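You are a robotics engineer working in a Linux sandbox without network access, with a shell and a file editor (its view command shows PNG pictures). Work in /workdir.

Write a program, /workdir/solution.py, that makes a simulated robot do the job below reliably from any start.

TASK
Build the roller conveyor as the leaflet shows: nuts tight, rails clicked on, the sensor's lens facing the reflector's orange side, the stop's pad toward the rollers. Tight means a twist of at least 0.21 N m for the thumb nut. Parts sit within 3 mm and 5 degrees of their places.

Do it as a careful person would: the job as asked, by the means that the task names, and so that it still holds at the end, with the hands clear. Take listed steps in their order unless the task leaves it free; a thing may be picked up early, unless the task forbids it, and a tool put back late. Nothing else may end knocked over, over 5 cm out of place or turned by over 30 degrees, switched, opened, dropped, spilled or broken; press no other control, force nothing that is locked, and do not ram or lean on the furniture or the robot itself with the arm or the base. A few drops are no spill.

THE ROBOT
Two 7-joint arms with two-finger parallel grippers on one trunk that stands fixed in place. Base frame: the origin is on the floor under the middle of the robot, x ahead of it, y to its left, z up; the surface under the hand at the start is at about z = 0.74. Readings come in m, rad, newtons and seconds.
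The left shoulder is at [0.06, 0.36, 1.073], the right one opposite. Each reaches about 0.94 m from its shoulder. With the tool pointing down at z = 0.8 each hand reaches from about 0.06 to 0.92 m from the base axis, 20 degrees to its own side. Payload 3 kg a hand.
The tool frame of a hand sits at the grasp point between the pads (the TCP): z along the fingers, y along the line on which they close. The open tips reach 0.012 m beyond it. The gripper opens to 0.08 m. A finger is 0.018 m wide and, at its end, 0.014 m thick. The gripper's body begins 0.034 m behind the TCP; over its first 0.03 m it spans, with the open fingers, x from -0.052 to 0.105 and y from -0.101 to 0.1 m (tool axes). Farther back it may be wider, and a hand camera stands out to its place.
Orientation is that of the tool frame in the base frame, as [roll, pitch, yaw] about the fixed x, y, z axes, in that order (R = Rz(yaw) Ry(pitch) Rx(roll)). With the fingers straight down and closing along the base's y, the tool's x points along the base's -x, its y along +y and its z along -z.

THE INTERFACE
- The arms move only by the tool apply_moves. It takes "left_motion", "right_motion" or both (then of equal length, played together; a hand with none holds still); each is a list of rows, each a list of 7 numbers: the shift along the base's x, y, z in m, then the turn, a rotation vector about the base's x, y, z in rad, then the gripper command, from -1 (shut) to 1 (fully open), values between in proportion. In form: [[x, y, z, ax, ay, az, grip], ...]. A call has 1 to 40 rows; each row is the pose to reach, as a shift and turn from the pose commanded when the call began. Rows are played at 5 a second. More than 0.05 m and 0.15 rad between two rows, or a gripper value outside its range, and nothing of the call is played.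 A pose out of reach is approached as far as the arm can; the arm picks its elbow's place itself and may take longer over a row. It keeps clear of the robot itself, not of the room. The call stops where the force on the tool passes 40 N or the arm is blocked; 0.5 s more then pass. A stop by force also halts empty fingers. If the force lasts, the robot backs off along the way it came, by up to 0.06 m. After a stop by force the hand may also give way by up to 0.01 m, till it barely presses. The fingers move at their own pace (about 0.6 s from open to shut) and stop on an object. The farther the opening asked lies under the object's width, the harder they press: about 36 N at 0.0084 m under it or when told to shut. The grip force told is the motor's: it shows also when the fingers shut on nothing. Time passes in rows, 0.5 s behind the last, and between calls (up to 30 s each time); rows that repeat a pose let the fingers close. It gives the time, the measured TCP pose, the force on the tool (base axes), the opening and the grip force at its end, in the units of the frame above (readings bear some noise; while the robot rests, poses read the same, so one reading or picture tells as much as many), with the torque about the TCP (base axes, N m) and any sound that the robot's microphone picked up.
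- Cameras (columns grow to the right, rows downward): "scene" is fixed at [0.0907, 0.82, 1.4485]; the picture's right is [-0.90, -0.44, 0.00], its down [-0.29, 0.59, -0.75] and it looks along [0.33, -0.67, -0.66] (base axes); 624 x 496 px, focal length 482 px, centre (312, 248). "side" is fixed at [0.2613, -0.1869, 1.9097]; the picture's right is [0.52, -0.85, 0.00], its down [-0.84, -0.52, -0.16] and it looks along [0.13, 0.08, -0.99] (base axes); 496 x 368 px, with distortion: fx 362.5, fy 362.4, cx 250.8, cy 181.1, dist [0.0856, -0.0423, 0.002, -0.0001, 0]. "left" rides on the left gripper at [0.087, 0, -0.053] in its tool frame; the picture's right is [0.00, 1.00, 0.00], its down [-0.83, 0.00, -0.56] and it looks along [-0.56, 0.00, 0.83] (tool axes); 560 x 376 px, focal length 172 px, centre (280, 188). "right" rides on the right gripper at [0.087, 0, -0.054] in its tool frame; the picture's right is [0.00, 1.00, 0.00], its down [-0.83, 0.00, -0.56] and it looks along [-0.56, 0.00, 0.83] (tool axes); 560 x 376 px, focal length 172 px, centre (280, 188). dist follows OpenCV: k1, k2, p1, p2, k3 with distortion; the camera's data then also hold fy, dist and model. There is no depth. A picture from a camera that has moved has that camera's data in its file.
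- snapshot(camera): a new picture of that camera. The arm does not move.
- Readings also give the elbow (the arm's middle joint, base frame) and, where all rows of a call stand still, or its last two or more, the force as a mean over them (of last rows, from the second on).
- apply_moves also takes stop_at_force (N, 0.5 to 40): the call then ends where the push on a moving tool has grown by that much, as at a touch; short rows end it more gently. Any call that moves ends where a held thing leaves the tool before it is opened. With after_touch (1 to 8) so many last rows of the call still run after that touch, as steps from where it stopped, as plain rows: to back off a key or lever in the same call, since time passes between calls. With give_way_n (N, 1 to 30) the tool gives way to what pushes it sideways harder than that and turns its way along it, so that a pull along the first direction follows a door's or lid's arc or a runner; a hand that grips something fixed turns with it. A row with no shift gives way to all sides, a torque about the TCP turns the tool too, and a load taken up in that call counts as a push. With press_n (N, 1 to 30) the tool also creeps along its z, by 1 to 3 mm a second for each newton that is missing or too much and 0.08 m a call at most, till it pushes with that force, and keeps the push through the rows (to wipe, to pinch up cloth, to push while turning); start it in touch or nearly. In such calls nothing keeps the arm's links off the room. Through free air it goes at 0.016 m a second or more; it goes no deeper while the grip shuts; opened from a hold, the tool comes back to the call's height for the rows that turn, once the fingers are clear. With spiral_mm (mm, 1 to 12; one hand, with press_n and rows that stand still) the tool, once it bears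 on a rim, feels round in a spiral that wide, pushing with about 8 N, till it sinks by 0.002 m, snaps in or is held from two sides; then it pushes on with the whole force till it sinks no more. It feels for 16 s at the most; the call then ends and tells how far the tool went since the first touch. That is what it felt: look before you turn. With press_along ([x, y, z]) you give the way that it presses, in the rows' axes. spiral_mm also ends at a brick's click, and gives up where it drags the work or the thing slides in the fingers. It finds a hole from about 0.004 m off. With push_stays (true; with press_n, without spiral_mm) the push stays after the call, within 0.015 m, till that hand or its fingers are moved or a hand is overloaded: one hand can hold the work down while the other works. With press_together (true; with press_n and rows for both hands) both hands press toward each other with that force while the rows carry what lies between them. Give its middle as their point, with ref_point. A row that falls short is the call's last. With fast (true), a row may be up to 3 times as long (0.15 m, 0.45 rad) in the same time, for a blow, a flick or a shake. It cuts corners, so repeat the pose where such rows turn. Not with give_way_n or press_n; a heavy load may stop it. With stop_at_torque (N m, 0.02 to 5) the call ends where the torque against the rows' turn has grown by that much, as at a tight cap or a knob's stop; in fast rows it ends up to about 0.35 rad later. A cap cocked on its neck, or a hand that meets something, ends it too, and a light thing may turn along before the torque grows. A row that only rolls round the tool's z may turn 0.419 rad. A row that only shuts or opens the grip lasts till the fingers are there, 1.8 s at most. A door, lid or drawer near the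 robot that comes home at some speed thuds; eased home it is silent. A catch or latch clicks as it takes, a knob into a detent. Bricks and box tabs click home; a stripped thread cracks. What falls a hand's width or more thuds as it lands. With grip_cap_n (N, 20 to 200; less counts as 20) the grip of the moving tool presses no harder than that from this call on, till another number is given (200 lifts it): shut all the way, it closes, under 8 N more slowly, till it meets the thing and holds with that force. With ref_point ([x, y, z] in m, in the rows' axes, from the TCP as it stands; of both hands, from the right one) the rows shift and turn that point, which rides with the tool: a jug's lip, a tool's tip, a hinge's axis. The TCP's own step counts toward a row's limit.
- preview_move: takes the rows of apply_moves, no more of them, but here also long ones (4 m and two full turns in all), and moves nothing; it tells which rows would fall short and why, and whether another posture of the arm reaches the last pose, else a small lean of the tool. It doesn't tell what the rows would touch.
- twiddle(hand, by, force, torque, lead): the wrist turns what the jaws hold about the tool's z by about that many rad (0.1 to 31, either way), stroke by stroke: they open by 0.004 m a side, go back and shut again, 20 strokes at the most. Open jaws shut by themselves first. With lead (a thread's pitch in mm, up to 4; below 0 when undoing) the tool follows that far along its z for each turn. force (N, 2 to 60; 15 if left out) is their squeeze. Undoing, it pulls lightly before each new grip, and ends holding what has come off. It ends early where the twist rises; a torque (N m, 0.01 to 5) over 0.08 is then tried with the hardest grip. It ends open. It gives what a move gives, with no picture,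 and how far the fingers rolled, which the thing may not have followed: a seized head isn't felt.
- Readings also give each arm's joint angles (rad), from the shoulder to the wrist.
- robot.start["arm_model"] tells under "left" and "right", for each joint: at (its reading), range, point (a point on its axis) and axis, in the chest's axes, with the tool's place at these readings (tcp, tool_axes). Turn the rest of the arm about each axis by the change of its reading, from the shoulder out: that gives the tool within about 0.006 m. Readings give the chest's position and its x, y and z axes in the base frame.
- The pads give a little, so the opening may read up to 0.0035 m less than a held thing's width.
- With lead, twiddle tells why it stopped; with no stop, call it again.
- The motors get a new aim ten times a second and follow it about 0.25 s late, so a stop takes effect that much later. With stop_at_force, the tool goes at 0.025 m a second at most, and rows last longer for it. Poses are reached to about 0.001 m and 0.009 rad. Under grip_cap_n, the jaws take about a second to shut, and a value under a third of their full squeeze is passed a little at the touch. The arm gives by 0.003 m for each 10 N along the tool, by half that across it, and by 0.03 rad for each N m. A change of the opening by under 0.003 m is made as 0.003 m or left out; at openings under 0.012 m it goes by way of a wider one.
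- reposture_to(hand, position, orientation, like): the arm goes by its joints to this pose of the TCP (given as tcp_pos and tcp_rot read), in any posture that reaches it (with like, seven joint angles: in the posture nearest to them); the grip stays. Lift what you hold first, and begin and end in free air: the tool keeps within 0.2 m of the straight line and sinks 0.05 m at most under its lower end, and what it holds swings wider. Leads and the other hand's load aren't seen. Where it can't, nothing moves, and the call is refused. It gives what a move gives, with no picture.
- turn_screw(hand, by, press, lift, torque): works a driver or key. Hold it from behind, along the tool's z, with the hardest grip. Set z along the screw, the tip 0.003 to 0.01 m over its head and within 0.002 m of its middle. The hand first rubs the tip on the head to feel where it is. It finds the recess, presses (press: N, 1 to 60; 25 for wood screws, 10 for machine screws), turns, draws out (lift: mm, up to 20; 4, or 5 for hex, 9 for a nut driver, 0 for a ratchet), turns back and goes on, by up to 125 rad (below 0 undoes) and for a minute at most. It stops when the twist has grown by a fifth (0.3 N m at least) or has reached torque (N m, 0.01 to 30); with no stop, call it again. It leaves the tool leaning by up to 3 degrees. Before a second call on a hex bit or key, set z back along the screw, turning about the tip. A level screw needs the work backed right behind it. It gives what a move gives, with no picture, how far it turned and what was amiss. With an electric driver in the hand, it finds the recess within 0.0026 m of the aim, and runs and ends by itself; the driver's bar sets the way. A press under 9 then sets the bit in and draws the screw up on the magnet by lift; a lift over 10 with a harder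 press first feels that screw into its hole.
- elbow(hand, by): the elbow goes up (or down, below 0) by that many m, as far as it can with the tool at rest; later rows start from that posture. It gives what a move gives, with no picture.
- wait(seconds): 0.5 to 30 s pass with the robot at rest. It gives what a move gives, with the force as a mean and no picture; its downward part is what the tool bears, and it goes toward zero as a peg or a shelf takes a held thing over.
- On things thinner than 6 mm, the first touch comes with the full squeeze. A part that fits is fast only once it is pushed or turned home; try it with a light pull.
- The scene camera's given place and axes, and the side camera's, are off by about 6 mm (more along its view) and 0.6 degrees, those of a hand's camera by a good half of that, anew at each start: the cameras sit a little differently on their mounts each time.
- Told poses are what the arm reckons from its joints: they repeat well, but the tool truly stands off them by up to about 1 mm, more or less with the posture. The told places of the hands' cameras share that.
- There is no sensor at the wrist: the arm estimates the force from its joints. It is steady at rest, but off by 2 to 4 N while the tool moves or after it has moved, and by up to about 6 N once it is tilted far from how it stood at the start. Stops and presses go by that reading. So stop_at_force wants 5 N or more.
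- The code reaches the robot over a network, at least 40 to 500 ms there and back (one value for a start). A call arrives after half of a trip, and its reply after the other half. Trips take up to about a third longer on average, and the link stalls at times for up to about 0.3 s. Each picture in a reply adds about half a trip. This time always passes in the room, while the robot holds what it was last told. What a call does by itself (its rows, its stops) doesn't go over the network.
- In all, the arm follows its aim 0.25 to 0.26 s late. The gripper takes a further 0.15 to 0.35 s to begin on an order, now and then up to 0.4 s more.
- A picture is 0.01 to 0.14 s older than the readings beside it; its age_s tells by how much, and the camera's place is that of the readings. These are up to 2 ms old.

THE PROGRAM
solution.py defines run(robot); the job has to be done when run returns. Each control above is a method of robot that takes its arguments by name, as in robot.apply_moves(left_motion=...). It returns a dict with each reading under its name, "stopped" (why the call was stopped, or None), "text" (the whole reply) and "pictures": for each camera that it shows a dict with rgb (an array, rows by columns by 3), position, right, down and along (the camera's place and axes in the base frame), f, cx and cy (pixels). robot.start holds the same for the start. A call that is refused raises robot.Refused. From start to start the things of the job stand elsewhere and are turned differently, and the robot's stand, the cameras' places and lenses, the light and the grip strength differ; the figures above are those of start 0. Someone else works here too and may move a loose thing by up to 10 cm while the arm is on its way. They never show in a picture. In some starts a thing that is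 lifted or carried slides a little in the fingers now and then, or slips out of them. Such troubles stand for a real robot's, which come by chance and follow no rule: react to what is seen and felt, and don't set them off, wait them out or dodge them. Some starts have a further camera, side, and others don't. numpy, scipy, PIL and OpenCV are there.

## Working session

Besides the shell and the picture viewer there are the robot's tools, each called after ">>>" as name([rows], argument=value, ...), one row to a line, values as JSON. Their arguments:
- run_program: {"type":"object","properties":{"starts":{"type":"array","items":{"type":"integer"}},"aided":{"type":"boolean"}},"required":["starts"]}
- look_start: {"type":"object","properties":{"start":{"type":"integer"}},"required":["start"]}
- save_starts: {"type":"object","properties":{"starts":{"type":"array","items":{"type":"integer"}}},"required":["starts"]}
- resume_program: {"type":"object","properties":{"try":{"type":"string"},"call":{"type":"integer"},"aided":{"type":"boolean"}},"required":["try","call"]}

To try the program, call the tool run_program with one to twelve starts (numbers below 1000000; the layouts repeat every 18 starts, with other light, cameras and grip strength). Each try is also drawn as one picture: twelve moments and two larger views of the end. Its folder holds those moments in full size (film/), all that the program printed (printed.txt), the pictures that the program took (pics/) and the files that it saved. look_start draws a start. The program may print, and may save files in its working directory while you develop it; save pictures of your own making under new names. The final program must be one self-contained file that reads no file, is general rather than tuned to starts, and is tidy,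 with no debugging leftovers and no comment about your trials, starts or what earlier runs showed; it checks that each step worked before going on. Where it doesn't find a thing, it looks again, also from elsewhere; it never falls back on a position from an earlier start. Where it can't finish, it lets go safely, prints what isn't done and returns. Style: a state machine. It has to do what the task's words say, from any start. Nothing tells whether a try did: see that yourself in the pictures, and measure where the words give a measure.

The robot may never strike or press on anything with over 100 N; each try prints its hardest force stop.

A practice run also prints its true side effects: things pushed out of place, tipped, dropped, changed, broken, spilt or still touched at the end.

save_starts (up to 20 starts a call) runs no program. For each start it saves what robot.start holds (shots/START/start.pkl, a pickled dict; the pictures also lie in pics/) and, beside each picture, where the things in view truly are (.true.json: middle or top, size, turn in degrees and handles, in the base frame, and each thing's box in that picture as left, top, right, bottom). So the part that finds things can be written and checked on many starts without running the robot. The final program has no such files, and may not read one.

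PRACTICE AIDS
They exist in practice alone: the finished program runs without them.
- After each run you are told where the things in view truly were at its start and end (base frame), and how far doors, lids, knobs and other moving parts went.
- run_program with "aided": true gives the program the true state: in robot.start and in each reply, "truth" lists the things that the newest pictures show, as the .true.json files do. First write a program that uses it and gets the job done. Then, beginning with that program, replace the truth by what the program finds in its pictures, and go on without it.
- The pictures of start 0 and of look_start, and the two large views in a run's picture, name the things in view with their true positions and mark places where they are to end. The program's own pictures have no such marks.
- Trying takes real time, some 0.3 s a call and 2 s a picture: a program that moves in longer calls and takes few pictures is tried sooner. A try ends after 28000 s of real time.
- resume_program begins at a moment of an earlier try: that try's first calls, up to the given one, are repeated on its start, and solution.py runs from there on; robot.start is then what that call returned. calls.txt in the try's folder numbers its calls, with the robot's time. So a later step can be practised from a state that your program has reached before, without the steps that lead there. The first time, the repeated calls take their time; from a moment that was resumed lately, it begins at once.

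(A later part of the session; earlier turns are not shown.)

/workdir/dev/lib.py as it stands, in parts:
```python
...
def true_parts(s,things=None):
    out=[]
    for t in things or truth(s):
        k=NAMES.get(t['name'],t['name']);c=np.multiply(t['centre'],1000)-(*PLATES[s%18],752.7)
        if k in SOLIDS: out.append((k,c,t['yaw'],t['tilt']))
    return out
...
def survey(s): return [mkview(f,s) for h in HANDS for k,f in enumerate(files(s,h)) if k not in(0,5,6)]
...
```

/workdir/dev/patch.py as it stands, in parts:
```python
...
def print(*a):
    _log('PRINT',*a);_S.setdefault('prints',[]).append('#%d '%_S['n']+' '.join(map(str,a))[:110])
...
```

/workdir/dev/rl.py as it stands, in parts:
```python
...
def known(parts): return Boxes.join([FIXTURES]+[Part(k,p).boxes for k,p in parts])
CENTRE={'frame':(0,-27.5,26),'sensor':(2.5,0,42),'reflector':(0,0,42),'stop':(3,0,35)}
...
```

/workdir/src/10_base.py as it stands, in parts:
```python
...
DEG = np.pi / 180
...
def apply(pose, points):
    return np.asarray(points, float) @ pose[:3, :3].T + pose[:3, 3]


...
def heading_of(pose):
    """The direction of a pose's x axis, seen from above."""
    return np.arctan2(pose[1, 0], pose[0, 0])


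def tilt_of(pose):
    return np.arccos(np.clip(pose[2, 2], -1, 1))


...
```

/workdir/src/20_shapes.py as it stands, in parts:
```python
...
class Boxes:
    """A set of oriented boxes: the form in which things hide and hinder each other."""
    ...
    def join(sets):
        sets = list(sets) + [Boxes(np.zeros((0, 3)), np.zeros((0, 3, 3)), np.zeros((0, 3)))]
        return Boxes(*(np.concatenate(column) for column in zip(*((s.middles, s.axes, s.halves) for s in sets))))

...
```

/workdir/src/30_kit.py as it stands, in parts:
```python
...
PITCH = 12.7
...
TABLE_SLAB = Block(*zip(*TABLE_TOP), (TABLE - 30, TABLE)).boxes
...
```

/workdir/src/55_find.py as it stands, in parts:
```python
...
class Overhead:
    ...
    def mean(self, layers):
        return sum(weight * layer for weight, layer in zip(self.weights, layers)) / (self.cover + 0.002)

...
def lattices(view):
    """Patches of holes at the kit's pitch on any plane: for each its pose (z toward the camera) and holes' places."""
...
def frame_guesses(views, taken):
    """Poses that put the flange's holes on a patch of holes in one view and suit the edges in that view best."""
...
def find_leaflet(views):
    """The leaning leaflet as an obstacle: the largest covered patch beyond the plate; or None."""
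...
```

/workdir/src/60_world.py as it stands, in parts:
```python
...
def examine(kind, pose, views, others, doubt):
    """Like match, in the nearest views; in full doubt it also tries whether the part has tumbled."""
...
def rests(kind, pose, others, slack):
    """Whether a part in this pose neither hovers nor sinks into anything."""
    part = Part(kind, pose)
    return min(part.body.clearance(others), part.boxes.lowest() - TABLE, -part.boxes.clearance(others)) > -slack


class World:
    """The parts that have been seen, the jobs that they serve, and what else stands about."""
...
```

```bash
cd /workdir/dev && ls && cat build.py patch.py t29.py t5.py all.sh br.sh lg.sh ed.py
```

```text
all.sh
br.sh
build.py
cal.pkl
cal0.pkl
cal0.py
cal1.py
dbg.py
ds.py
ed.py
ex2.py
ex3.py
exlib.py
geo.py
gym.py
lg.sh
lib.py
m9.py
m9b.py
meas.py
montage.py
mrot.py
patch.py
pf.py
prof.py
pv.py
rl.py
rough.py
t1.py
t10.py
t11.py
t12.py
t13.py
t14.py
t15.py
t16.py
t17.py
t18.py
t19.py
t2.py
t20.py
t21.py
t22.py
t23.py
t24.py
t25.py
t26.py
t27.py
t28.py
t29.py
t3.py
t4.py
t5.py
t6.py
t7.py
t8.py
t9.py
t_cal.py
t_cal2.py
t_col.py
t_ortho.py
truths.py
import sys,glob,pickle,argparse
p=argparse.ArgumentParser();p.add_argument('--final',action='store_true');p.add_argument('--steps',type=int,default=999);p.add_argument('--limit',type=int,default=5400);p.add_argument('--resume',nargs='*',default=[]);p.add_argument('--extra')
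a=p.parse_args()
s=''.join(open(f).read() for f in sorted(glob.glob('/workdir/src/*.py')))
if not a.final:
    R=[pickle.load(open(f'/workdir/runs/{r.split(":")[0]}/rec.pkl','rb'))['snaps'][int(r.split(':')[1])] for r in a.resume]
    s+=f'\nRESUME={R!r}\nSTEPS={a.steps}\nLIMIT={a.limit}\n'+open('/workdir/dev/patch.py').read()+(open(a.extra).read() if a.extra else '')
compile(s,'solution.py','exec');open('/workdir/solution.py','w').write(s);print(len(s.split('\n')),'lines')


# ================= DEV ONLY =================
import pickle,time,re,traceback,builtins,base64,zlib
np.set_printoptions(precision=1,suppress=True,linewidth=200)
_L=[];_S={'n':0,'pic':0,'truth':None,'b':None,'clock':0,'rec':[],'snaps':{}}
_NAMES={'side frame':'frame','thumb nut':'nut','guide rail':'rail','light sensor':'sensor','end stop':'stop'}
_CENTRE={'frame':(0,-27.5,26),'sensor':(2.5,0,42),'reflector':(0,0,42),'stop':(3,0,35)}
def _log(*a):
    _L.append(' '.join(map(str,a)))
def print(*a):
    _log('PRINT',*a);_S.setdefault('prints',[]).append('#%d '%_S['n']+' '.join(map(str,a))[:110])
def _terr(kind,pose):
    if not _S['truth']: return ''
    b=_S['b'];o=np.round(b.arms[0].bench[:3,3]/10)*10;o[2]=752.7
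    c=apply(pose,_CENTRE.get(kind,(0,0,0)))
    T=[(c-(np.multiply(t['centre'],1000)-o),t) for t in _S['truth'] if _NAMES.get(t['name'],t['name'])==kind]
    if not T: return 'notruth'
    e,t=min(T,key=lambda p:norm(p[0]));return 'terr%s yaw%s tilt%s'%(e,t['yaw'],t['tilt'])
def _pt(p): return '%s y%.1f t%.1f'%(p[:3,3],yaw_of(p)/DEG,np.arccos(np.clip(p[2,2],-1,1))/DEG)
def _tt(p): return _pt(p@DOWN)
def _g(a,b): return gap_between(a,b)/(1,1,1,DEG,DEG,DEG)
def _wrap(cls,name):
    def deco(f):
        o=getattr(cls,name)
        def g(self,*a,**k): return f(o,self,*a,**k)
        g.__name__=name;setattr(cls,name,g)
    return deco
@_wrap(Arm,'call')
def _(o,self,control,**k):
    r=o(self,control,**k);_S['n']+=1;_S['clock']=r.get('clock',_S['clock'])
    if r.get('pictures'): _S['pic']+=1;_S['truth']=r.get('truth');_S['truth']=_S['truth']['things'] if isinstance(_S['truth'],dict) else _S['truth']
    if control=='twiddle': _log('   twiddle',r.get('fingers rolled'),r.get('strokes'),r['stopped'],'T',r[self.hand+'_wrist_torque'])
    elif control=='preview_move':
        if 'fall short' in r['text']: _log('   preview',r['text'][:200])
    elif r.get('stopped') or r.get('heard'): _log('   #%d'%_S['n'],'STOP',str(r.get('stopped'))[:90],'heard',r.get('heard'),'F',r[self.hand+'_ft_force'],_tt(self.pose))
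    return r
@_wrap(Arm,'look')
def _(o,self):
    v=o(self);v.n=_S['n'];_S['rec'].append(('view',v.n,self.hand,v.told_tool,v.opening,_S['truth']));return v
@_wrap(Arm,'feel')
def _(o,self,goal,*a,**k):
    r=o(self,goal,*a,**k);_log('   feel #%d left %.1f'%(_S['n'],r),'err',_g(goal,self.pose),'F',self.readings[self.hand+'_ft_force'],'w%.1f'%self.width);return r
@_wrap(Arm,'feel_round')
def _(o,self):
    p=self.pose;t=_S['clock'];r=o(self);_log('   spiral',_g(p,self.pose),'%.0fs'%(_S['clock']-t),self.readings['text'][:260].replace('\n',' '));return r
@_wrap(World,'sighting')
def _(o,self,part,views,doubt):
    r=o(self,part,views,doubt);_log('   sight',part.kind,[v.n for v in views],'m%.2f'%r.merit,_pt(r.pose),'d',_g(part.pose,r.pose),_terr(r.kind,r.pose))
    _S['rec'].append(('sight',_S['state'],part.kind,part.pose,[v.n for v in views],doubt,r.pose,r.merit,[(p.kind,p.pose) for p in self.parts if p is not part]));return r
@_wrap(World,'find_missing')
def _(o,self,views,area,heights,*a):
    n=list(self.parts);t=time.process_time();o(self,views,area,heights,*a)
    _S['rec'].append(('find',[v.n for v in views],area,heights,[(p.kind,p.pose) for p in n]))
    for p in self.parts:
        if p not in n: _log('   found',p.kind,'m%.2f'%p.merit,_pt(p.pose),_terr(p.kind,p.pose))
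    _log('   missing',{k:self.missing(k) for k in STOCK if self.missing(k)},'%.0fs'%(time.process_time()-t))
@_wrap(Planner,'next_step')
def _(o,self,job):
    t=time.process_time();st=o(self,job)
    if isinstance(st,Move):
        g=grasps_of(st.part.kind)[st.grasp]
        _log('== #%d t%d'%(_S['n'],_S['clock']),job.name,'|',st.part.kind,'fit' if st.job else 'ASIDE',st.arm.hand,_tt(st.part.pose@st.spin@g.tool),st.opening,'->',_tt(st.goal@g.tool),st.release,'cost %.1f'%st.cost,'%.0fs'%(time.process_time()-t))
    else: _log('== #%d t%d'%(_S['n'],_S['clock']),job.name,'fasten',st.arm.hand,_tt(st.tool),'%.1f'%st.cost)
    return st
def _snapshot(b):
    w=b.world
    return dict(parts=[(p.kind,p.pose.tolist(),float(p.merit)) for p in w.parts],jobs=[(w.parts.index(j.part) if j.part else None,bool(j.fast)) for j in w.jobs],
      leaflet={k:v.tolist() for k,v in w.leaflet.__dict__.items()},clutter={k:v.tolist() for k,v in w.clutter.__dict__.items()},
      arms=[(a.bench.tolist(),a.mount.tolist(),a.told_aim.tolist(),float(a.opening)) for a in b.arms],busy=b.arms.index(b.planner.busy) if b.planner.busy else 0)
def _restore(b,d):
    w=b.world;w.parts=[Part(k,np.array(p),m) for k,p,m in d['parts']]
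    for j,(i,f) in zip(w.jobs,d['jobs']): j.part,j.fast=None if i is None else w.parts[i],f
    w.leaflet,w.clutter=(Boxes.join([Boxes(**{k:np.array(v) for k,v in d[n].items()})] if d[n]['halves'] else []) for n in('leaflet','clutter'))
    for a,(be,m,t,op) in zip(b.arms,d['arms']): a.bench,a.mount,a.told_aim,a.opening=np.array(be),np.array(m),np.array(t),op
    b.planner.busy=b.arms[d['busy']];b.ready=True
def _state(name):
    @_wrap(Builder,name)
    def _(o,self):
        _S['b']=self;_S['state']=name
        if name=='find_plate' and RESUME and not self.ready:
            d=min(RESUME,key=lambda d:abs(d['clock']-self.arms[0].readings['clock']));_restore(self,d);_S['n']=d['n'];return self.choose
        if name=='choose':
            _S['snaps'][_S['n']]=dict(_snapshot(self),n=_S['n'],clock=_S['clock']);_log('.. choose #%d'%_S['n'])
            if len(_S['snaps'])>STEPS or time.time()-_S['t0']>LIMIT: _log('DEV STOP');return None
        if name in('put_back','put_down','search_seat','search','search_table','recover','inspect','take_stock','retire'): _log(' >',name,'#%d'%_S['n'])
        h=self.held;r=o(self)
        if name=='grasp': _log('   grip w%.1f'%self.step.arm.width,'g',self.step.arm.readings[self.step.arm.hand+'_finger_force'])
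        if name=='align':
            k=self.step.part.kind;a=self.step.arm
            _log('   align #%d'%_S['n'],'held d',_g(h,self.held),'drift',_g(self.step.goal,self.target@self.held),'prior',_terr(k,a.pose@h),'post',_terr(k,inv(self.target@self.held@inv(self.step.goal))@a.pose@self.held).split('yaw')[0])
            _S['rec'].append(('align',k,_S['n'],h,self.held,self.step.goal,self.target,bool(self.step.job),[(p.kind,p.pose) for p in self.world.parts]))
        return r
for _n in 'find_plate calibrate take_stock search search_table choose approach grasp carry align set_down release check screw press inspect recover back_away retire put_back put_down search_seat'.split():
    if hasattr(Builder,_n): _state(_n)
_run=run
def run(robot):
    _S['t0']=time.time()
    try: _run(robot)
    except BaseException: _log(traceback.format_exc());builtins.print(traceback.format_exc()[-600:])
    builtins.print('calls',_S['n'],'pics',_S['pic'],'sim',_S['clock'],'real %.0f cpu %.0f'%(time.time()-_S['t0'],time.process_time()),len(_S.get('prints',[]))-1,'fails',*_S.get('prints',[])[-1:])
    open('log.txt','w').write('\n'.join(_L)+'\n')
    pickle.dump(dict(rec=_S['rec'],snaps=_S['snaps'],cal={a.hand:(a.bench,a.mount) for a in _S['b'].arms}),open('rec.pkl','wb'))
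from rl import *
def show(w,V,tr):
    t=time.time();C=w.candidates('frame',V,TABLE_TOP,ALL_HEIGHTS);out=['%.0fs'%(time.time()-t)]
    for m,q in C:
        p=Part('frame',q,m)
        if m>.1 and w.is_new(p): w.parts.append(p);c=apply(q,CENTRE['frame']);out.append('%.2f t%.1f e%.1f'%(m,tilt_of(q)/DEG,tr(c)))
    return out
if sys.argv[1]=='r':
  r=Run('019_6')
  for ns,area,heights,parts in r.of('find'):
    if ns[0]<100: continue
    V=[r.view(n) for n in ns];w=r.world(ns[0]);w.parts=[Part(*p) for p in parts if p[0]!='frame']
    print(ns[0],len(ns),*show(w,V,lambda c:min(norm(t[0]-c) for n in ns if (t:=r.truth(n,'frame',c)))),sep=' | ',flush=True)
else:
  for s in range(18):
    w=World();V=survey(s);w.leaflet=find_leaflet(V);T=true_parts(s)
    print(s,*show(w,V,lambda c:min(norm(k[1]-c) for k in T if k[0]=='frame')),sep=' | ',flush=True)
from lib import *
CENTRE={'frame':(0,-27.5,26),'sensor':(2.5,0,42),'reflector':(0,0,42),'stop':(3,0,35)}
def err(kind,q,T):
    c=apply(q,CENTRE.get(kind,(0,0,0)));return min([norm(c-k[1]) for k in T if k[0]==kind])
if __name__=='__main__':
  for s in map(int,sys.argv[1:]):
    V=survey(s);t=time.time();T=true_parts(s);w=World();w.leaflet=find_leaflet(V);out=[]
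    for kind in STOCK:
        out.append('|'+kind[:3]);extra=[]
        for m,q in w.candidates(kind,V,AREA,(-1,9)):
            p=Part(kind,q)
            if p.body.clearance(w.known())<-3: continue
            e=err(kind,q,T)
            if w.missing(kind): w.parts.append(p);out.append('%d'%(m*100)+('' if e<1.5 or kind=='rail' and e>25 else '(%.1f)'%e))
            else: out.append('/%d'%(m*100)+('*' if e<5 else ''));break
        if w.missing(kind): out.append('MISSING')
    w.clutter=find_clutter(V,w.known().grown(12))
    print(s,'%.0fs'%(time.time()-t),*out,'clutter',len(w.clutter.halves))
    pickle.dump(([(p.kind,p.pose) for p in w.parts],w.leaflet.__dict__,w.clutter.__dict__),open(f'/tmp/w{s}.pkl','wb'))
f=$1; shift
python3 $f 0 1 2 3 4 5 6 7 8 >/tmp/o1 2>&1 & python3 $f 9 10 11 12 13 14 15 16 17 >/tmp/o2 2>&1; wait; cat /tmp/o1 /tmp/o2
# brief log: br.sh run_start [from-pattern]
sed -n "/${2:-.}/,\$p" /workdir/runs/${1%_*}_start${1#*_}/log.txt | grep -E "^==|PRINT|found|missing \{'|STOP|spiral|search_table|preview|Error" | grep -v "force on the tool changed" | sed -E 's/ +/ /g; s/\[ /[/g; s/ F \[[^]]*\]//; s/; the commanded.*heard/ heard/; s/; the commanded.*//; s/([0-9]{2})\.[0-9]?/\1/g; s/^== (#[0-9]+) t[0-9]+ [^|]*\|/\1/' | cut -c1-135
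# usage: lg.sh run_start from to
sed -n "$2,$3p" /workdir/runs/${1%_*}_start${1#*_}/log.txt | grep -v -E "^\.\. choose|force on the tool changed|> recover|missing \{\}" | sed -E 's/ +/ /g; s/\[ /[/g; s/ F \[[^]]*\]//; s/; the commanded.*heard/ heard/; s/; the commanded.*//' | cut -c1-165
def sub(f,a,b,n=1):
    import glob
    f=f if '/' in f else glob.glob(f'/workdir/src/{f}*')[0]
    s=open(f).read();assert a in s,(f,a);open(f,'w').write(s.replace(a,b,n))
def between(f,a,b,new):
    import glob
    f=f if '/' in f else glob.glob(f'/workdir/src/{f}*')[0]
    s=open(f).read();i=s.index(a);j=s.index(b,i+1) if b else len(s);open(f,'w').write(s[:i]+new+s[j:])
```

```bash
cd /workdir && sed -n 88,135p src/80_plan.py; cat dev/rl.py dev/lib.py dev/gym.py /tmp/g.py dev/pv.py dev/t28.py
```

```text
def spins_of(kind):
    """Turns that leave a part looking the same."""
    if kind in ROLLERS:
        return [turn(angle * DEG * EX) for angle in (0, -10, 10, -20, 20, -30, 30, -42, 42)]
    return [turn(angle * DEG * EZ) for angle in range(0, 180, 15)] if kind == "nut" else [np.eye(4)]


def resting_attitudes(part):
    """The ways in which a part may be put on the table; a post that has fallen is not stood on its stem again."""
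    if part.tumbled and part.kind == "nut":
        tilt = tilt_of(part.pose) / DEG
        return [turn(angle * DEG * EY) for angle in (0, 18, 53, 90, 106, 180) if tilt - 80 < angle < 1.45 * tilt]
    if part.tumbled and part.kind in (*POSTS, "rail"):
        return TUMBLES.get(part.kind, POST_ATTITUDES[2:])
    return [np.eye(4)]


def backed_off(tool, by):
    """The tool drawn away from a grasp: as straight up as its pads allow."""
    return shift(*by * unit(EZ - tool[2, 1] * tool[:3, 1])) @ tool


def leaning(tool):
    """The cost of how far the tool leans."""
    lean = math.degrees(math.acos(max(-1, min(1, -tool[2, 2]))))
    return (lean / 28) ** 2 if lean < 62 else np.inf


def room_for(arm, tool, width, obstacles, margins):
    """The cost of the arm's strain and of how near the hand comes to things, and the best opening among the margins."""
    poses, best = (tool, backed_off(tool, 20)), (np.inf, None)
    strain = max(arm.strain(tool), arm.strain(backed_off(tool, HOVER)))
    body = Boxes.join(map(arm.boxes, poses)).clearance(obstacles, 12) if np.isfinite(strain) else 0
    for margin, extra in margins.items() if body > 3 else ():
        opening, cost = int(min(FULL_OPENING, max(12, width + margin))), strain + extra + (12 - body) ** 2 / 35
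        if cost < best[0] and (gap := Boxes.join(map(fingers(opening).moved, poses)).clearance(obstacles, 4)) > 0.5:
            best = min(best, (cost + (4 - gap) ** 2 / 5, opening))
    return best


def near(boxes, place, reach=330):
    return boxes[(abs(boxes.middles - place) < boxes.spans + reach).all(1)]


def lifts_freely(part, obstacles):
    """Whether the part can rise without taking anything along; it may slide up a wall, but not up a post."""
    tops = obstacles.middles[:, 2] + obstacles.spans[:, 2]
    beside, tall = obstacles[tops > part.body.lowest()], obstacles[tops > WALL_HEIGHT + 2]
from lib import *
class Run:
    def __init__(s,name):
        s.dir=glob.glob('/workdir/runs/'+name.replace('_','_start'))[0];s.name=name
        d=pickle.load(open(s.dir+'/rec.pkl','rb'));s.rec,s.cal,s.snaps=d['rec'],d['cal'],d['snaps']
        s.v={r[1]:r for r in s.rec if r[0]=='view'};s.start=int(name.split('_')[1]);s.o=np.array((*PLATES[s.start%18],752.7))
        s.files=dict(zip(s.v,sorted(glob.glob(s.dir+'/pics/*.png'),key=lambda f:int(os.path.basename(f).split('_')[0]))[-len(s.v):]))
    @functools.lru_cache(maxsize=40)
    def view(s,n):
        _,_,h,tool,op,truth=s.v[n]
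        v=View(loadpic(s.files[n]),tool,op,*s.cal[h]);v.n=n;v.truth=truth;v.hand=h;return v
    def of(s,tag): return [r[1:] for r in s.rec if r[0]==tag]
    def truth(s,n,kind,near):
        T=[(np.multiply(t['centre'],1000)-s.o,t['yaw'],t['tilt']) for t in s.v[n][5] or [] if NAMES.get(t['name'],t['name'])==kind]
        return min(T,key=lambda t:norm(t[0]-near)) if T else None
    def world(s,n):
        d=s.snaps[max(k for k in s.snaps if k<=n)];w=World();w.parts=[Part(k,np.array(p),m) for k,p,m in d['parts']]
        for j,(i,f) in zip(w.jobs,d['jobs']): j.part,j.fast=None if i is None else w.parts[i],f
        w.leaflet,w.clutter=(Boxes.join([Boxes(**{k:np.array(v) for k,v in d[n].items()})] if d[n]['halves'] else []) for n in('leaflet','clutter'))
        return w
def runs(*batches): return [Run(os.path.basename(os.path.dirname(f)).replace('_start','_')) for b in batches for f in sorted(glob.glob(f'/workdir/runs/{b}_start*/rec.pkl'))]
def known(parts): return Boxes.join([FIXTURES]+[Part(k,p).boxes for k,p in parts])
CENTRE={'frame':(0,-27.5,26),'sensor':(2.5,0,42),'reflector':(0,0,42),'stop':(3,0,35)}
def gd(a,b): return gap_between(a,b)/(1,1,1,DEG,DEG,DEG)
import os;os.environ["OPENBLAS_NUM_THREADS"]="1"
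import glob,os,sys,json,pickle,time
from PIL import Image
for _f in sorted(glob.glob('/workdir/src/*.py')):
    exec(compile(open(_f).read(),_f,'exec'),globals())
from ds import *
from truths import truth
np.set_printoptions(precision=2,suppress=True,linewidth=200)
PLATES=[(500,-30),(600,-30),(600,20),(700,70),(650,-30),(650,70),(550,120),(500,120),(600,170),(600,120),(550,170),(700,-30),(600,70),(500,20),(650,-30),(650,120),(550,120),(500,70)]
def loadpic(path):
    p=json.load(open(path.replace('.png','.json')));p['rgb']=np.array(Image.open(path).convert('RGB'));return p
def nominal(s,h):
    d=pickle.load(open(f'/workdir/shots/{s}/start.pkl','rb'))
    T=shift(*np.multiply(d[h+'_tcp_pos'],1000));T[:3,:3]=Rotation.from_euler('xyz',d[h+'_tcp_rot']).as_matrix()
    return inv(T)@told_camera(d['pictures'][h])
def mkview(f,s,bench=None,mount=None,opening=80):
    h='left' if 'left' in f else 'right';p=loadpic(f)
    if bench is None: bench,mount=pickle.load(open('/workdir/dev/cal.pkl','rb'))[s,h]
    v=View(p,told_camera(p)@inv(nominal(s,h)),opening,bench,mount);v.file=f;v.hand=h
    return v
def save(rows,out='a.png',scale=1):
    rows=[[np.uint8(np.clip(i if i.ndim==3 else np.dstack([i]*3),0,255)) for i in r] for r in rows]
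    W=max(sum(i.shape[1]+4 for i in r) for r in rows);H=sum(max(i.shape[0] for i in r)+4 for r in rows)
    M=np.zeros((H,W,3),np.uint8);y=0
    for r in rows:
        x=0
        for i in r: M[y:y+i.shape[0],x:x+i.shape[1]]=i;x+=i.shape[1]+4
        y+=max(i.shape[0] for i in r)+4
    if scale!=1: M=cv2.resize(M,None,fx=scale,fy=scale,interpolation=cv2.INTER_AREA if scale<1 else cv2.INTER_CUBIC)
    Image.fromarray(M).save('/workdir/v/'+out)
def chunks(l,n): return [l[i:i+n] for i in range(0,len(l),n)]
def runview(run,n,s=0,opening=80):
    return mkview(glob.glob(f'/workdir/runs/{run}_start{s}/pics/{n:03d}_*.png')[0],s,opening=opening)
def overlay(v,items,zoom=3,crop=None,margin=15,size=None):
    pts=[Outline(so,po,v,NONE).pixels for so,po in items]
    if crop is None:
        a=pts[0] if len(pts[0]) else np.array([[0,0],[560,376]]);crop=(*np.maximum(a.min(0)-margin,0).astype(int),*np.minimum(a.max(0)+margin,(560,376)).astype(int))
    l,t,r,b=crop
    if size: zoom=size/max(r-l,b-t)
    im=cv2.resize(v.rgb[t:b,l:r],None,fx=zoom,fy=zoom,interpolation=cv2.INTER_CUBIC)
    for k,a in enumerate(pts):
        for u in ((a-(l,t)+.5)*zoom-.5): cv2.circle(im,tuple(int(round(x)) for x in u),1,[(0,255,0),(255,0,255),(0,255,255),(255,255,0)][k%4],-1)
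    return im
def plane(v,o,a,b,ar,br,res=.3,tick=10,gain=1):
    o,a,b=map(np.array,(o,a,b))
    A,B=np.meshgrid(np.arange(*ar,res),np.arange(*br,res))
    im=cv2.remap(v.rgb,v.project(o+A[...,None]*a+B[...,None]*b).astype(np.float32),None,cv2.INTER_CUBIC)
    im=np.uint8(255*(im/255.)**(1/gain))
    xs=range(int(np.ceil(ar[0]/tick))*tick,int(ar[1]),tick);ys=range(int(np.ceil(br[0]/tick))*tick,int(br[1]),tick)
    for x in xs:
        u=int((x-ar[0])/res);cv2.putText(im,str(x),(u-10,9),0,.28,(0,255,255))
        for y in ys: cv2.circle(im,(u,int((y-br[0])/res)),1,(0,255,0),-1)
    for y in ys: cv2.putText(im,str(y),(0,int((y-br[0])/res)+3),0,.28,(0,255,255))
    return im
NAMES={'side frame':'frame','thumb nut':'nut','guide rail':'rail','light sensor':'sensor','end stop':'stop'}
def true_parts(s,things=None):
    out=[]
    for t in things or truth(s):
        k=NAMES.get(t['name'],t['name']);c=np.multiply(t['centre'],1000)-(*PLATES[s%18],752.7)
        if k in SOLIDS: out.append((k,c,t['yaw'],t['tilt']))
    return out
def allviews(s,skip=1): return [mkview(f,s) for h in HANDS for f in files(s,h)[skip:]]
NONE=Boxes.join([])
def survey(s): return [mkview(f,s) for h in HANDS for k,f in enumerate(files(s,h)) if k not in(0,5,6)]
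AREA=TABLE_TOP

# ---- gym: drops parts on purpose to exercise the recovery
_G={'dropped':collections.Counter(),'now':False,'rng':np.random.default_rng()}
_PL=[(500,-30),(600,-30),(600,20),(700,70),(650,-30),(650,70),(550,120),(500,120),(600,170),(600,120),(550,170),(700,-30),(600,70),(500,20),(650,-30),(650,120),(550,120),(500,70)]
@_wrap(Builder,'take_stock')
def _(o,self):
    r=o(self);s=int(np.argmin(norm(np.array(_PL)-self.arms[0].bench[:2,3])))
    kinds,_G['drop']=GYM.get(s,GYM[None])
    self.world.jobs=[j for j in self.world.jobs if j.kind in kinds];_log('GYM',s,kinds)
    return r
@_wrap(Builder,'screw')
def _(o,self): self.job.fast=True;return self.choose
@_wrap(Builder,'carry')
def _(o,self):
    j=self.step.job
    if j and j.kind in _G['drop'] and _G['dropped'][j]<1:
        _G['dropped'][j]+=1;self.use(self.step.arm);_G['now']=True
    return o(self)
@_wrap(Arm,'follow')
def _(o,self,poses):
    if not _G['now']: return o(self,poses)
    _G['now']=False;k=int(_G['rng'].integers(len(poses)//3,len(poses)-2))
    self.play(poses[:k+3],[0]*k+[min(80,self.width+22)]*3);self.opening=0;self.grip(0)
    raise StepFailed('GYM drop')
_P=(('reflector','sensor','stop'),)*2
GYM={None:_P,0:(_P[0],()),2:(('frame','rail','nut'),('rail','nut')),6:(('frame','rail'),('frame','rail'))}

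# ---- gym: drops parts on purpose to exercise the recovery
_G={'dropped':collections.Counter(),'now':False,'rng':np.random.default_rng()}
_PL=[(500,-30),(600,-30),(600,20),(700,70),(650,-30),(650,70),(550,120),(500,120),(600,170),(600,120),(550,170),(700,-30),(600,70),(500,20),(650,-30),(650,120),(550,120),(500,70)]
@_wrap(Builder,'take_stock')
def _(o,self):
    r=o(self);s=int(np.argmin(norm(np.array(_PL)-self.arms[0].bench[:2,3])))
    kinds,_G['drop']=GYM.get(s,GYM[None])
    self.world.jobs=[j for j in self.world.jobs if j.kind in kinds];_log('GYM',s,kinds)
    return r
@_wrap(Builder,'screw')
def _(o,self): self.job.fast=True;return self.choose
@_wrap(Builder,'carry')
def _(o,self):
    j=self.step.job
    if j and j.kind in _G['drop'] and _G['dropped'][j]<1:
        _G['dropped'][j]+=1;self.use(self.step.arm);_G['now']=True
    return o(self)
@_wrap(Arm,'follow')
def _(o,self,poses):
    if not _G['now']: return o(self,poses)
    _G['now']=False;k=int(_G['rng'].integers(len(poses)//3,len(poses)-2))
    self.play(poses[:k+3],[0]*k+[min(80,self.width+22)]*3);self.opening=0;self.grip(0)
    raise StepFailed('GYM drop')
# usage: pv.py run cols zoom n...
from rl import *
r=Run(sys.argv[1]);z=float(sys.argv[3])
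save(chunks([r.view(int(n)).rgb[:, 90:470] for n in sys.argv[4:]],int(sys.argv[2])),scale=z)
# Monte Carlo on the planner: one random drop of a given kind in a half-built world.  usage: t28.py kind seed0 seed1 [-v]
from t9 import *
def stable(kind,pose,ground):
    # crude: supported under both sides of its middle
    P=Part(kind,pose)
    for ax in (EX,EY,-EX,-EY):
        q=nudged(shift(*P.middle),np.r_[0,0,-.4,.05*ax])@shift(*-P.middle)@pose
        if Part(kind,q).boxes.clearance(ground)>0: return False
    return True
def drop(kind,w,a,b,rng,inside):
    ground=Boxes.join([w.known(),TABLE_SLAB])
    for _ in range(3000):
        xy=a+(b-a)*rng.uniform(.0,1)+rng.normal(0,25,3)
        if inside: xy=np.r_[rng.uniform(-40,40),rng.uniform(-140,140),0]
        att={'rail':TUMBLES['rail'][1:],'nut':[turn(t*DEG*EY) for t in(0,180,53,90)],'frame':[np.eye(4)]}.get(kind,POST_ATTITUDES[2:] if kind in POSTS else [np.eye(4)])
        pose=flat(*xy[:2],0,rng.uniform(0,6.3))@att[rng.integers(len(att))]
        pose=raised(pose,(4 if inside else 70)-Part(kind,pose).boxes.lowest())
        if Part(kind,pose).boxes.clearance(ground)<0: continue
        while (c:=Part(kind,pose).boxes.clearance(ground))>.15: pose=raised(pose,-c)
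        if stable(kind,pose,ground): return Part(kind,pose)
V='-v' in sys.argv;K=sys.argv[1]
for seed in range(int(sys.argv[2]),int(sys.argv[3])):
    rng=np.random.default_rng(seed);s=seed%18;w=loadworld(s);w.doubts=[];arms=mkarms(s);P=Planner(w,arms);t0=time.time()
    J=[j for j in w.jobs if K.rstrip('!') in j.kind or K=='post' and j.kind in POSTS];job=J[rng.integers(len(J))]
    for j in w.jobs[:w.jobs.index(job)]:
        p=min((p for p in w.loose if p.kind==j.kind),key=lambda p:norm(p.middle));w.forget(p);w.add(Part(j.kind,j.seat));j.fast=True
    for p in w.loose:
        if p.boxes.clearance(CONVEYOR)<4: w.forget(p);w.add(Part(p.kind,P.table_poses(p)[0]))
    p=next(p for p in w.loose if p.kind==job.kind);w.forget(p);d=drop(job.kind,w,p.middle,place_of(job.seat),rng,'!' in K);w.add(d)
    out=[job.name,np.int32(d.middle),'h%d t%d:'%(heading_of(d.pose)/DEG,tilt_of(d.pose)/DEG)];fails=0
    for it in range(16):
        job2=next((j for j in w.jobs if not j.done),None)
        if job2 is None or w.jobs.index(job2)>w.jobs.index(job) and d not in w.parts: break
        if job2.part: job2.fast=True;continue
        try: st=P.next_step(job2)
        except StepFailed as e:
            out.append('F');fails+=1
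            if fails>3: out.append('DEAD');break
            continue
        while st:
            P.busy=st.arm;w.daring=0
            if V: print(job2.name,'|',st.part.kind,'fit' if st.job else 'ASIDE',st.arm.hand,tooltxt(st.pick),st.opening,'->',tooltxt(st.goal@st.hold.tool),'cost %.1f'%st.cost)
            out.append('%s%s%s%.0f'%(st.arm.hand[0].upper(),'' if st.job else '^' if st.aloft else '*',st.part.kind[:3],st.cost))
            w.forget(st.part);P.vacated[st.part.kind]+=[st.part.middle]*(st.job is None);a=st.arm;a.told_aim=a.bench@raised(st.goal@st.hold.tool,30)
            if not st.aloft: w.add(Part(st.part.kind,st.job.seat if st.job else st.goal));break
            a.readings[a.hand+'_tcp_pos']=place_of(a.told_aim)/1000;a.readings[a.hand+'_tcp_rot']=Rotation.from_matrix(a.told_aim[:3,:3]).as_euler('xyz')
            st=P.aside(Part('rail',raised(st.goal,30)),w.obstacles(),a)
            if not st: out.append('NOTAKE')
    else: out.append('LOOP')
    print(seed,'%.0fs'%(time.time()-t0),*out,flush=True)
```

```bash
cd /workdir/dev && cat > t30.py <<'E'
from rl import *
for s in map(int,sys.argv[1:]):
    w=World();V=survey(s);w.leaflet=find_leaflet(V);T=[k for k in true_parts(s) if k[0]=='frame'];print(s,[(k[1],k[2]) for k in T])
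    for i,v in enumerate(V):
        for plane,places in lattices(v):
            print('  view',i,len(places),apply(plane,places).mean(0),'tilt %.1f'%(tilt_of(plane)/DEG),np.ptp(places,axis=0)/PITCH)
E
python3 t30.py 1 9
```

```text
1 [(array([ 40. , 276. ,  13.3]), -172.0), (array([  8. , 409. ,  13.3]), 4.0)]
  view 0 51 [ 70.84 404.12  -8.3 ] tilt 178.9 [15.  4.  0.]
  view 4 90 [ 24.87 404.94 -10.51] tilt 0.0 [10. 20.  0.]
  view 5 95 [ 22.3  398.2  -10.84] tilt 0.8 [13. 20.  0.]
  view 5 110 [ 34.36 296.09 -10.43] tilt 179.0 [14. 22.  0.]
  view 6 104 [ 21.41 383.77 -10.36] tilt 179.8 [14. 20.  0.]
  view 6 102 [ 33.65 292.66 -10.19] tilt 180.0 [14. 22.  0.]
  view 7 51 [-76.81 392.31 -14.01] tilt 175.5 [20. 21.  0.]
  view 7 23 [-57.08 285.84 -17.43] tilt 178.0 [11. 12.  0.]
  view 7 66 [ -8.48 410.56  -9.97] tilt 178.6 [18.  5.  0.]
  view 8 32 [-88.95 383.43 -11.32] tilt 0.6 [ 7. 14.  0.]
  view 8 74 [-20.39 288.96  -8.99] tilt 0.7 [15. 14.  0.]
  view 9 59 [-43.86 405.25 -10.46] tilt 179.2 [16.  3.  0.]
  view 9 24 [-54.2  320.81 -14.75] tilt 176.4 [14. 10.  0.]
  view 9 72 [-20.45 406.12 -10.3 ] tilt 179.2 [17.  4.  0.]
  view 11 18 [ 520.21  -87.31 -279.16] tilt 35.7 [ 1. 10.  0.]
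  view 12 43 [-62.84 401.43  -9.16] tilt 0.4 [ 5. 10.  0.]
9 [(array([-29. , 272. ,  13.3]), -180.0), (array([ 24. , 378. ,  13.3]), -172.0)]
  view 1 18 [ 780.3  -396.44 -222.92] tilt 61.5 [7. 3. 0.]
  view 5 21 [-80.75 283.69 -15.23] tilt 174.5 [5. 4. 0.]
  view 5 46 [ 22.75 391.11  -9.9 ] tilt 178.3 [22.  3.  0.]
  view 5 77 [  0.24 280.84 -10.3 ] tilt 0.8 [13. 21.  0.]
  view 5 55 [ 26.09 391.54  -9.98] tilt 2.4 [21.  9.  0.]
  view 6 76 [ 11.38 283.79 -10.89] tilt 0.5 [13. 22.  0.]
  view 6 95 [ 29.86 379.06  -9.88] tilt 179.8 [21.  9.  0.]
  view 7 36 [-120.53  274.04  -10.68] tilt 180.0 [4. 8. 0.]
  view 7 18 [-97.22 354.26 -23.4 ] tilt 168.7 [4. 4. 0.]
  view 7 70 [-20.45 373.4   -7.55] tilt 179.0 [21. 10.  0.]
  view 8 83 [-47.2  275.08 -10.47] tilt 0.2 [19.  4.  0.]
  view 11 19 [ 738.55  -33.59 -377.73] tilt 72.8 [ 6. 10.  0.]
  view 17 25 [ -79.61 -154.47   -1.2 ] tilt 179.0 [6. 7. 0.]
  view 17 59 [ -25.66 -157.65    1.99] tilt 0.0 [24.  8.  0.]
  view 17 22 [  16.19 -167.35  -19.56] tilt 22.2 [14.  5.  0.]
  view 18 25 [10.16 35.68  0.61] tilt 0.9 [9. 5. 0.]
```

```bash
cd /workdir/dev && cat > t30.py <<'E'
from rl import *
for s in map(int,sys.argv[1:]):
    w=World();V=survey(s);w.leaflet=find_leaflet(V);T=[k for k in true_parts(s) if k[0]=='frame'];print(s,[(k[1],k[2]) for k in T])
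    ground=Boxes.join([w.known(),TABLE_SLAB])
    for q in frame_guesses(V,w.known()):
        m,p=examine('frame',q,V,w.known(),1.)
        print('  ',apply(q,CENTRE['frame']).round(),'%.0f %.0f'%(heading_of(q)/DEG,tilt_of(q)/DEG),'-> %.2f'%m,apply(p,CENTRE['frame']).round(1),'%.1f'%(tilt_of(p)/DEG),rests('frame',q,ground,16),rests('frame',p,ground,3))
E
python3 t30.py 1
```

```text
1 [(array([ 40. , 276. ,  13.3]), -172.0), (array([  8. , 409. ,  13.3]), 4.0)]
   [  8. 410.  13.] 3 1 -> 0.54 [  7.8 409.1  13.2] 1.2 True True
   [  8. 410. -33.] -177 179 -> 0.30 [  7.  409.1 -32.1] 178.9 False False
   [  8. 410.  13.] 4 1 -> 0.54 [  7.8 409.1  13.2] 1.2 True True
   [  8. 410. -33.] -176 179 -> 0.30 [  7.  409.1 -32.1] 178.9 False False
   [ 582. -141. -329.] -56 144 -> -0.03 [ 581.1 -141.1 -329.4] 144.4 False False
   [ 549.  -92. -304.] -56 144 -> -0.00 [ 548.2  -92.1 -304. ] 144.3 False False
```

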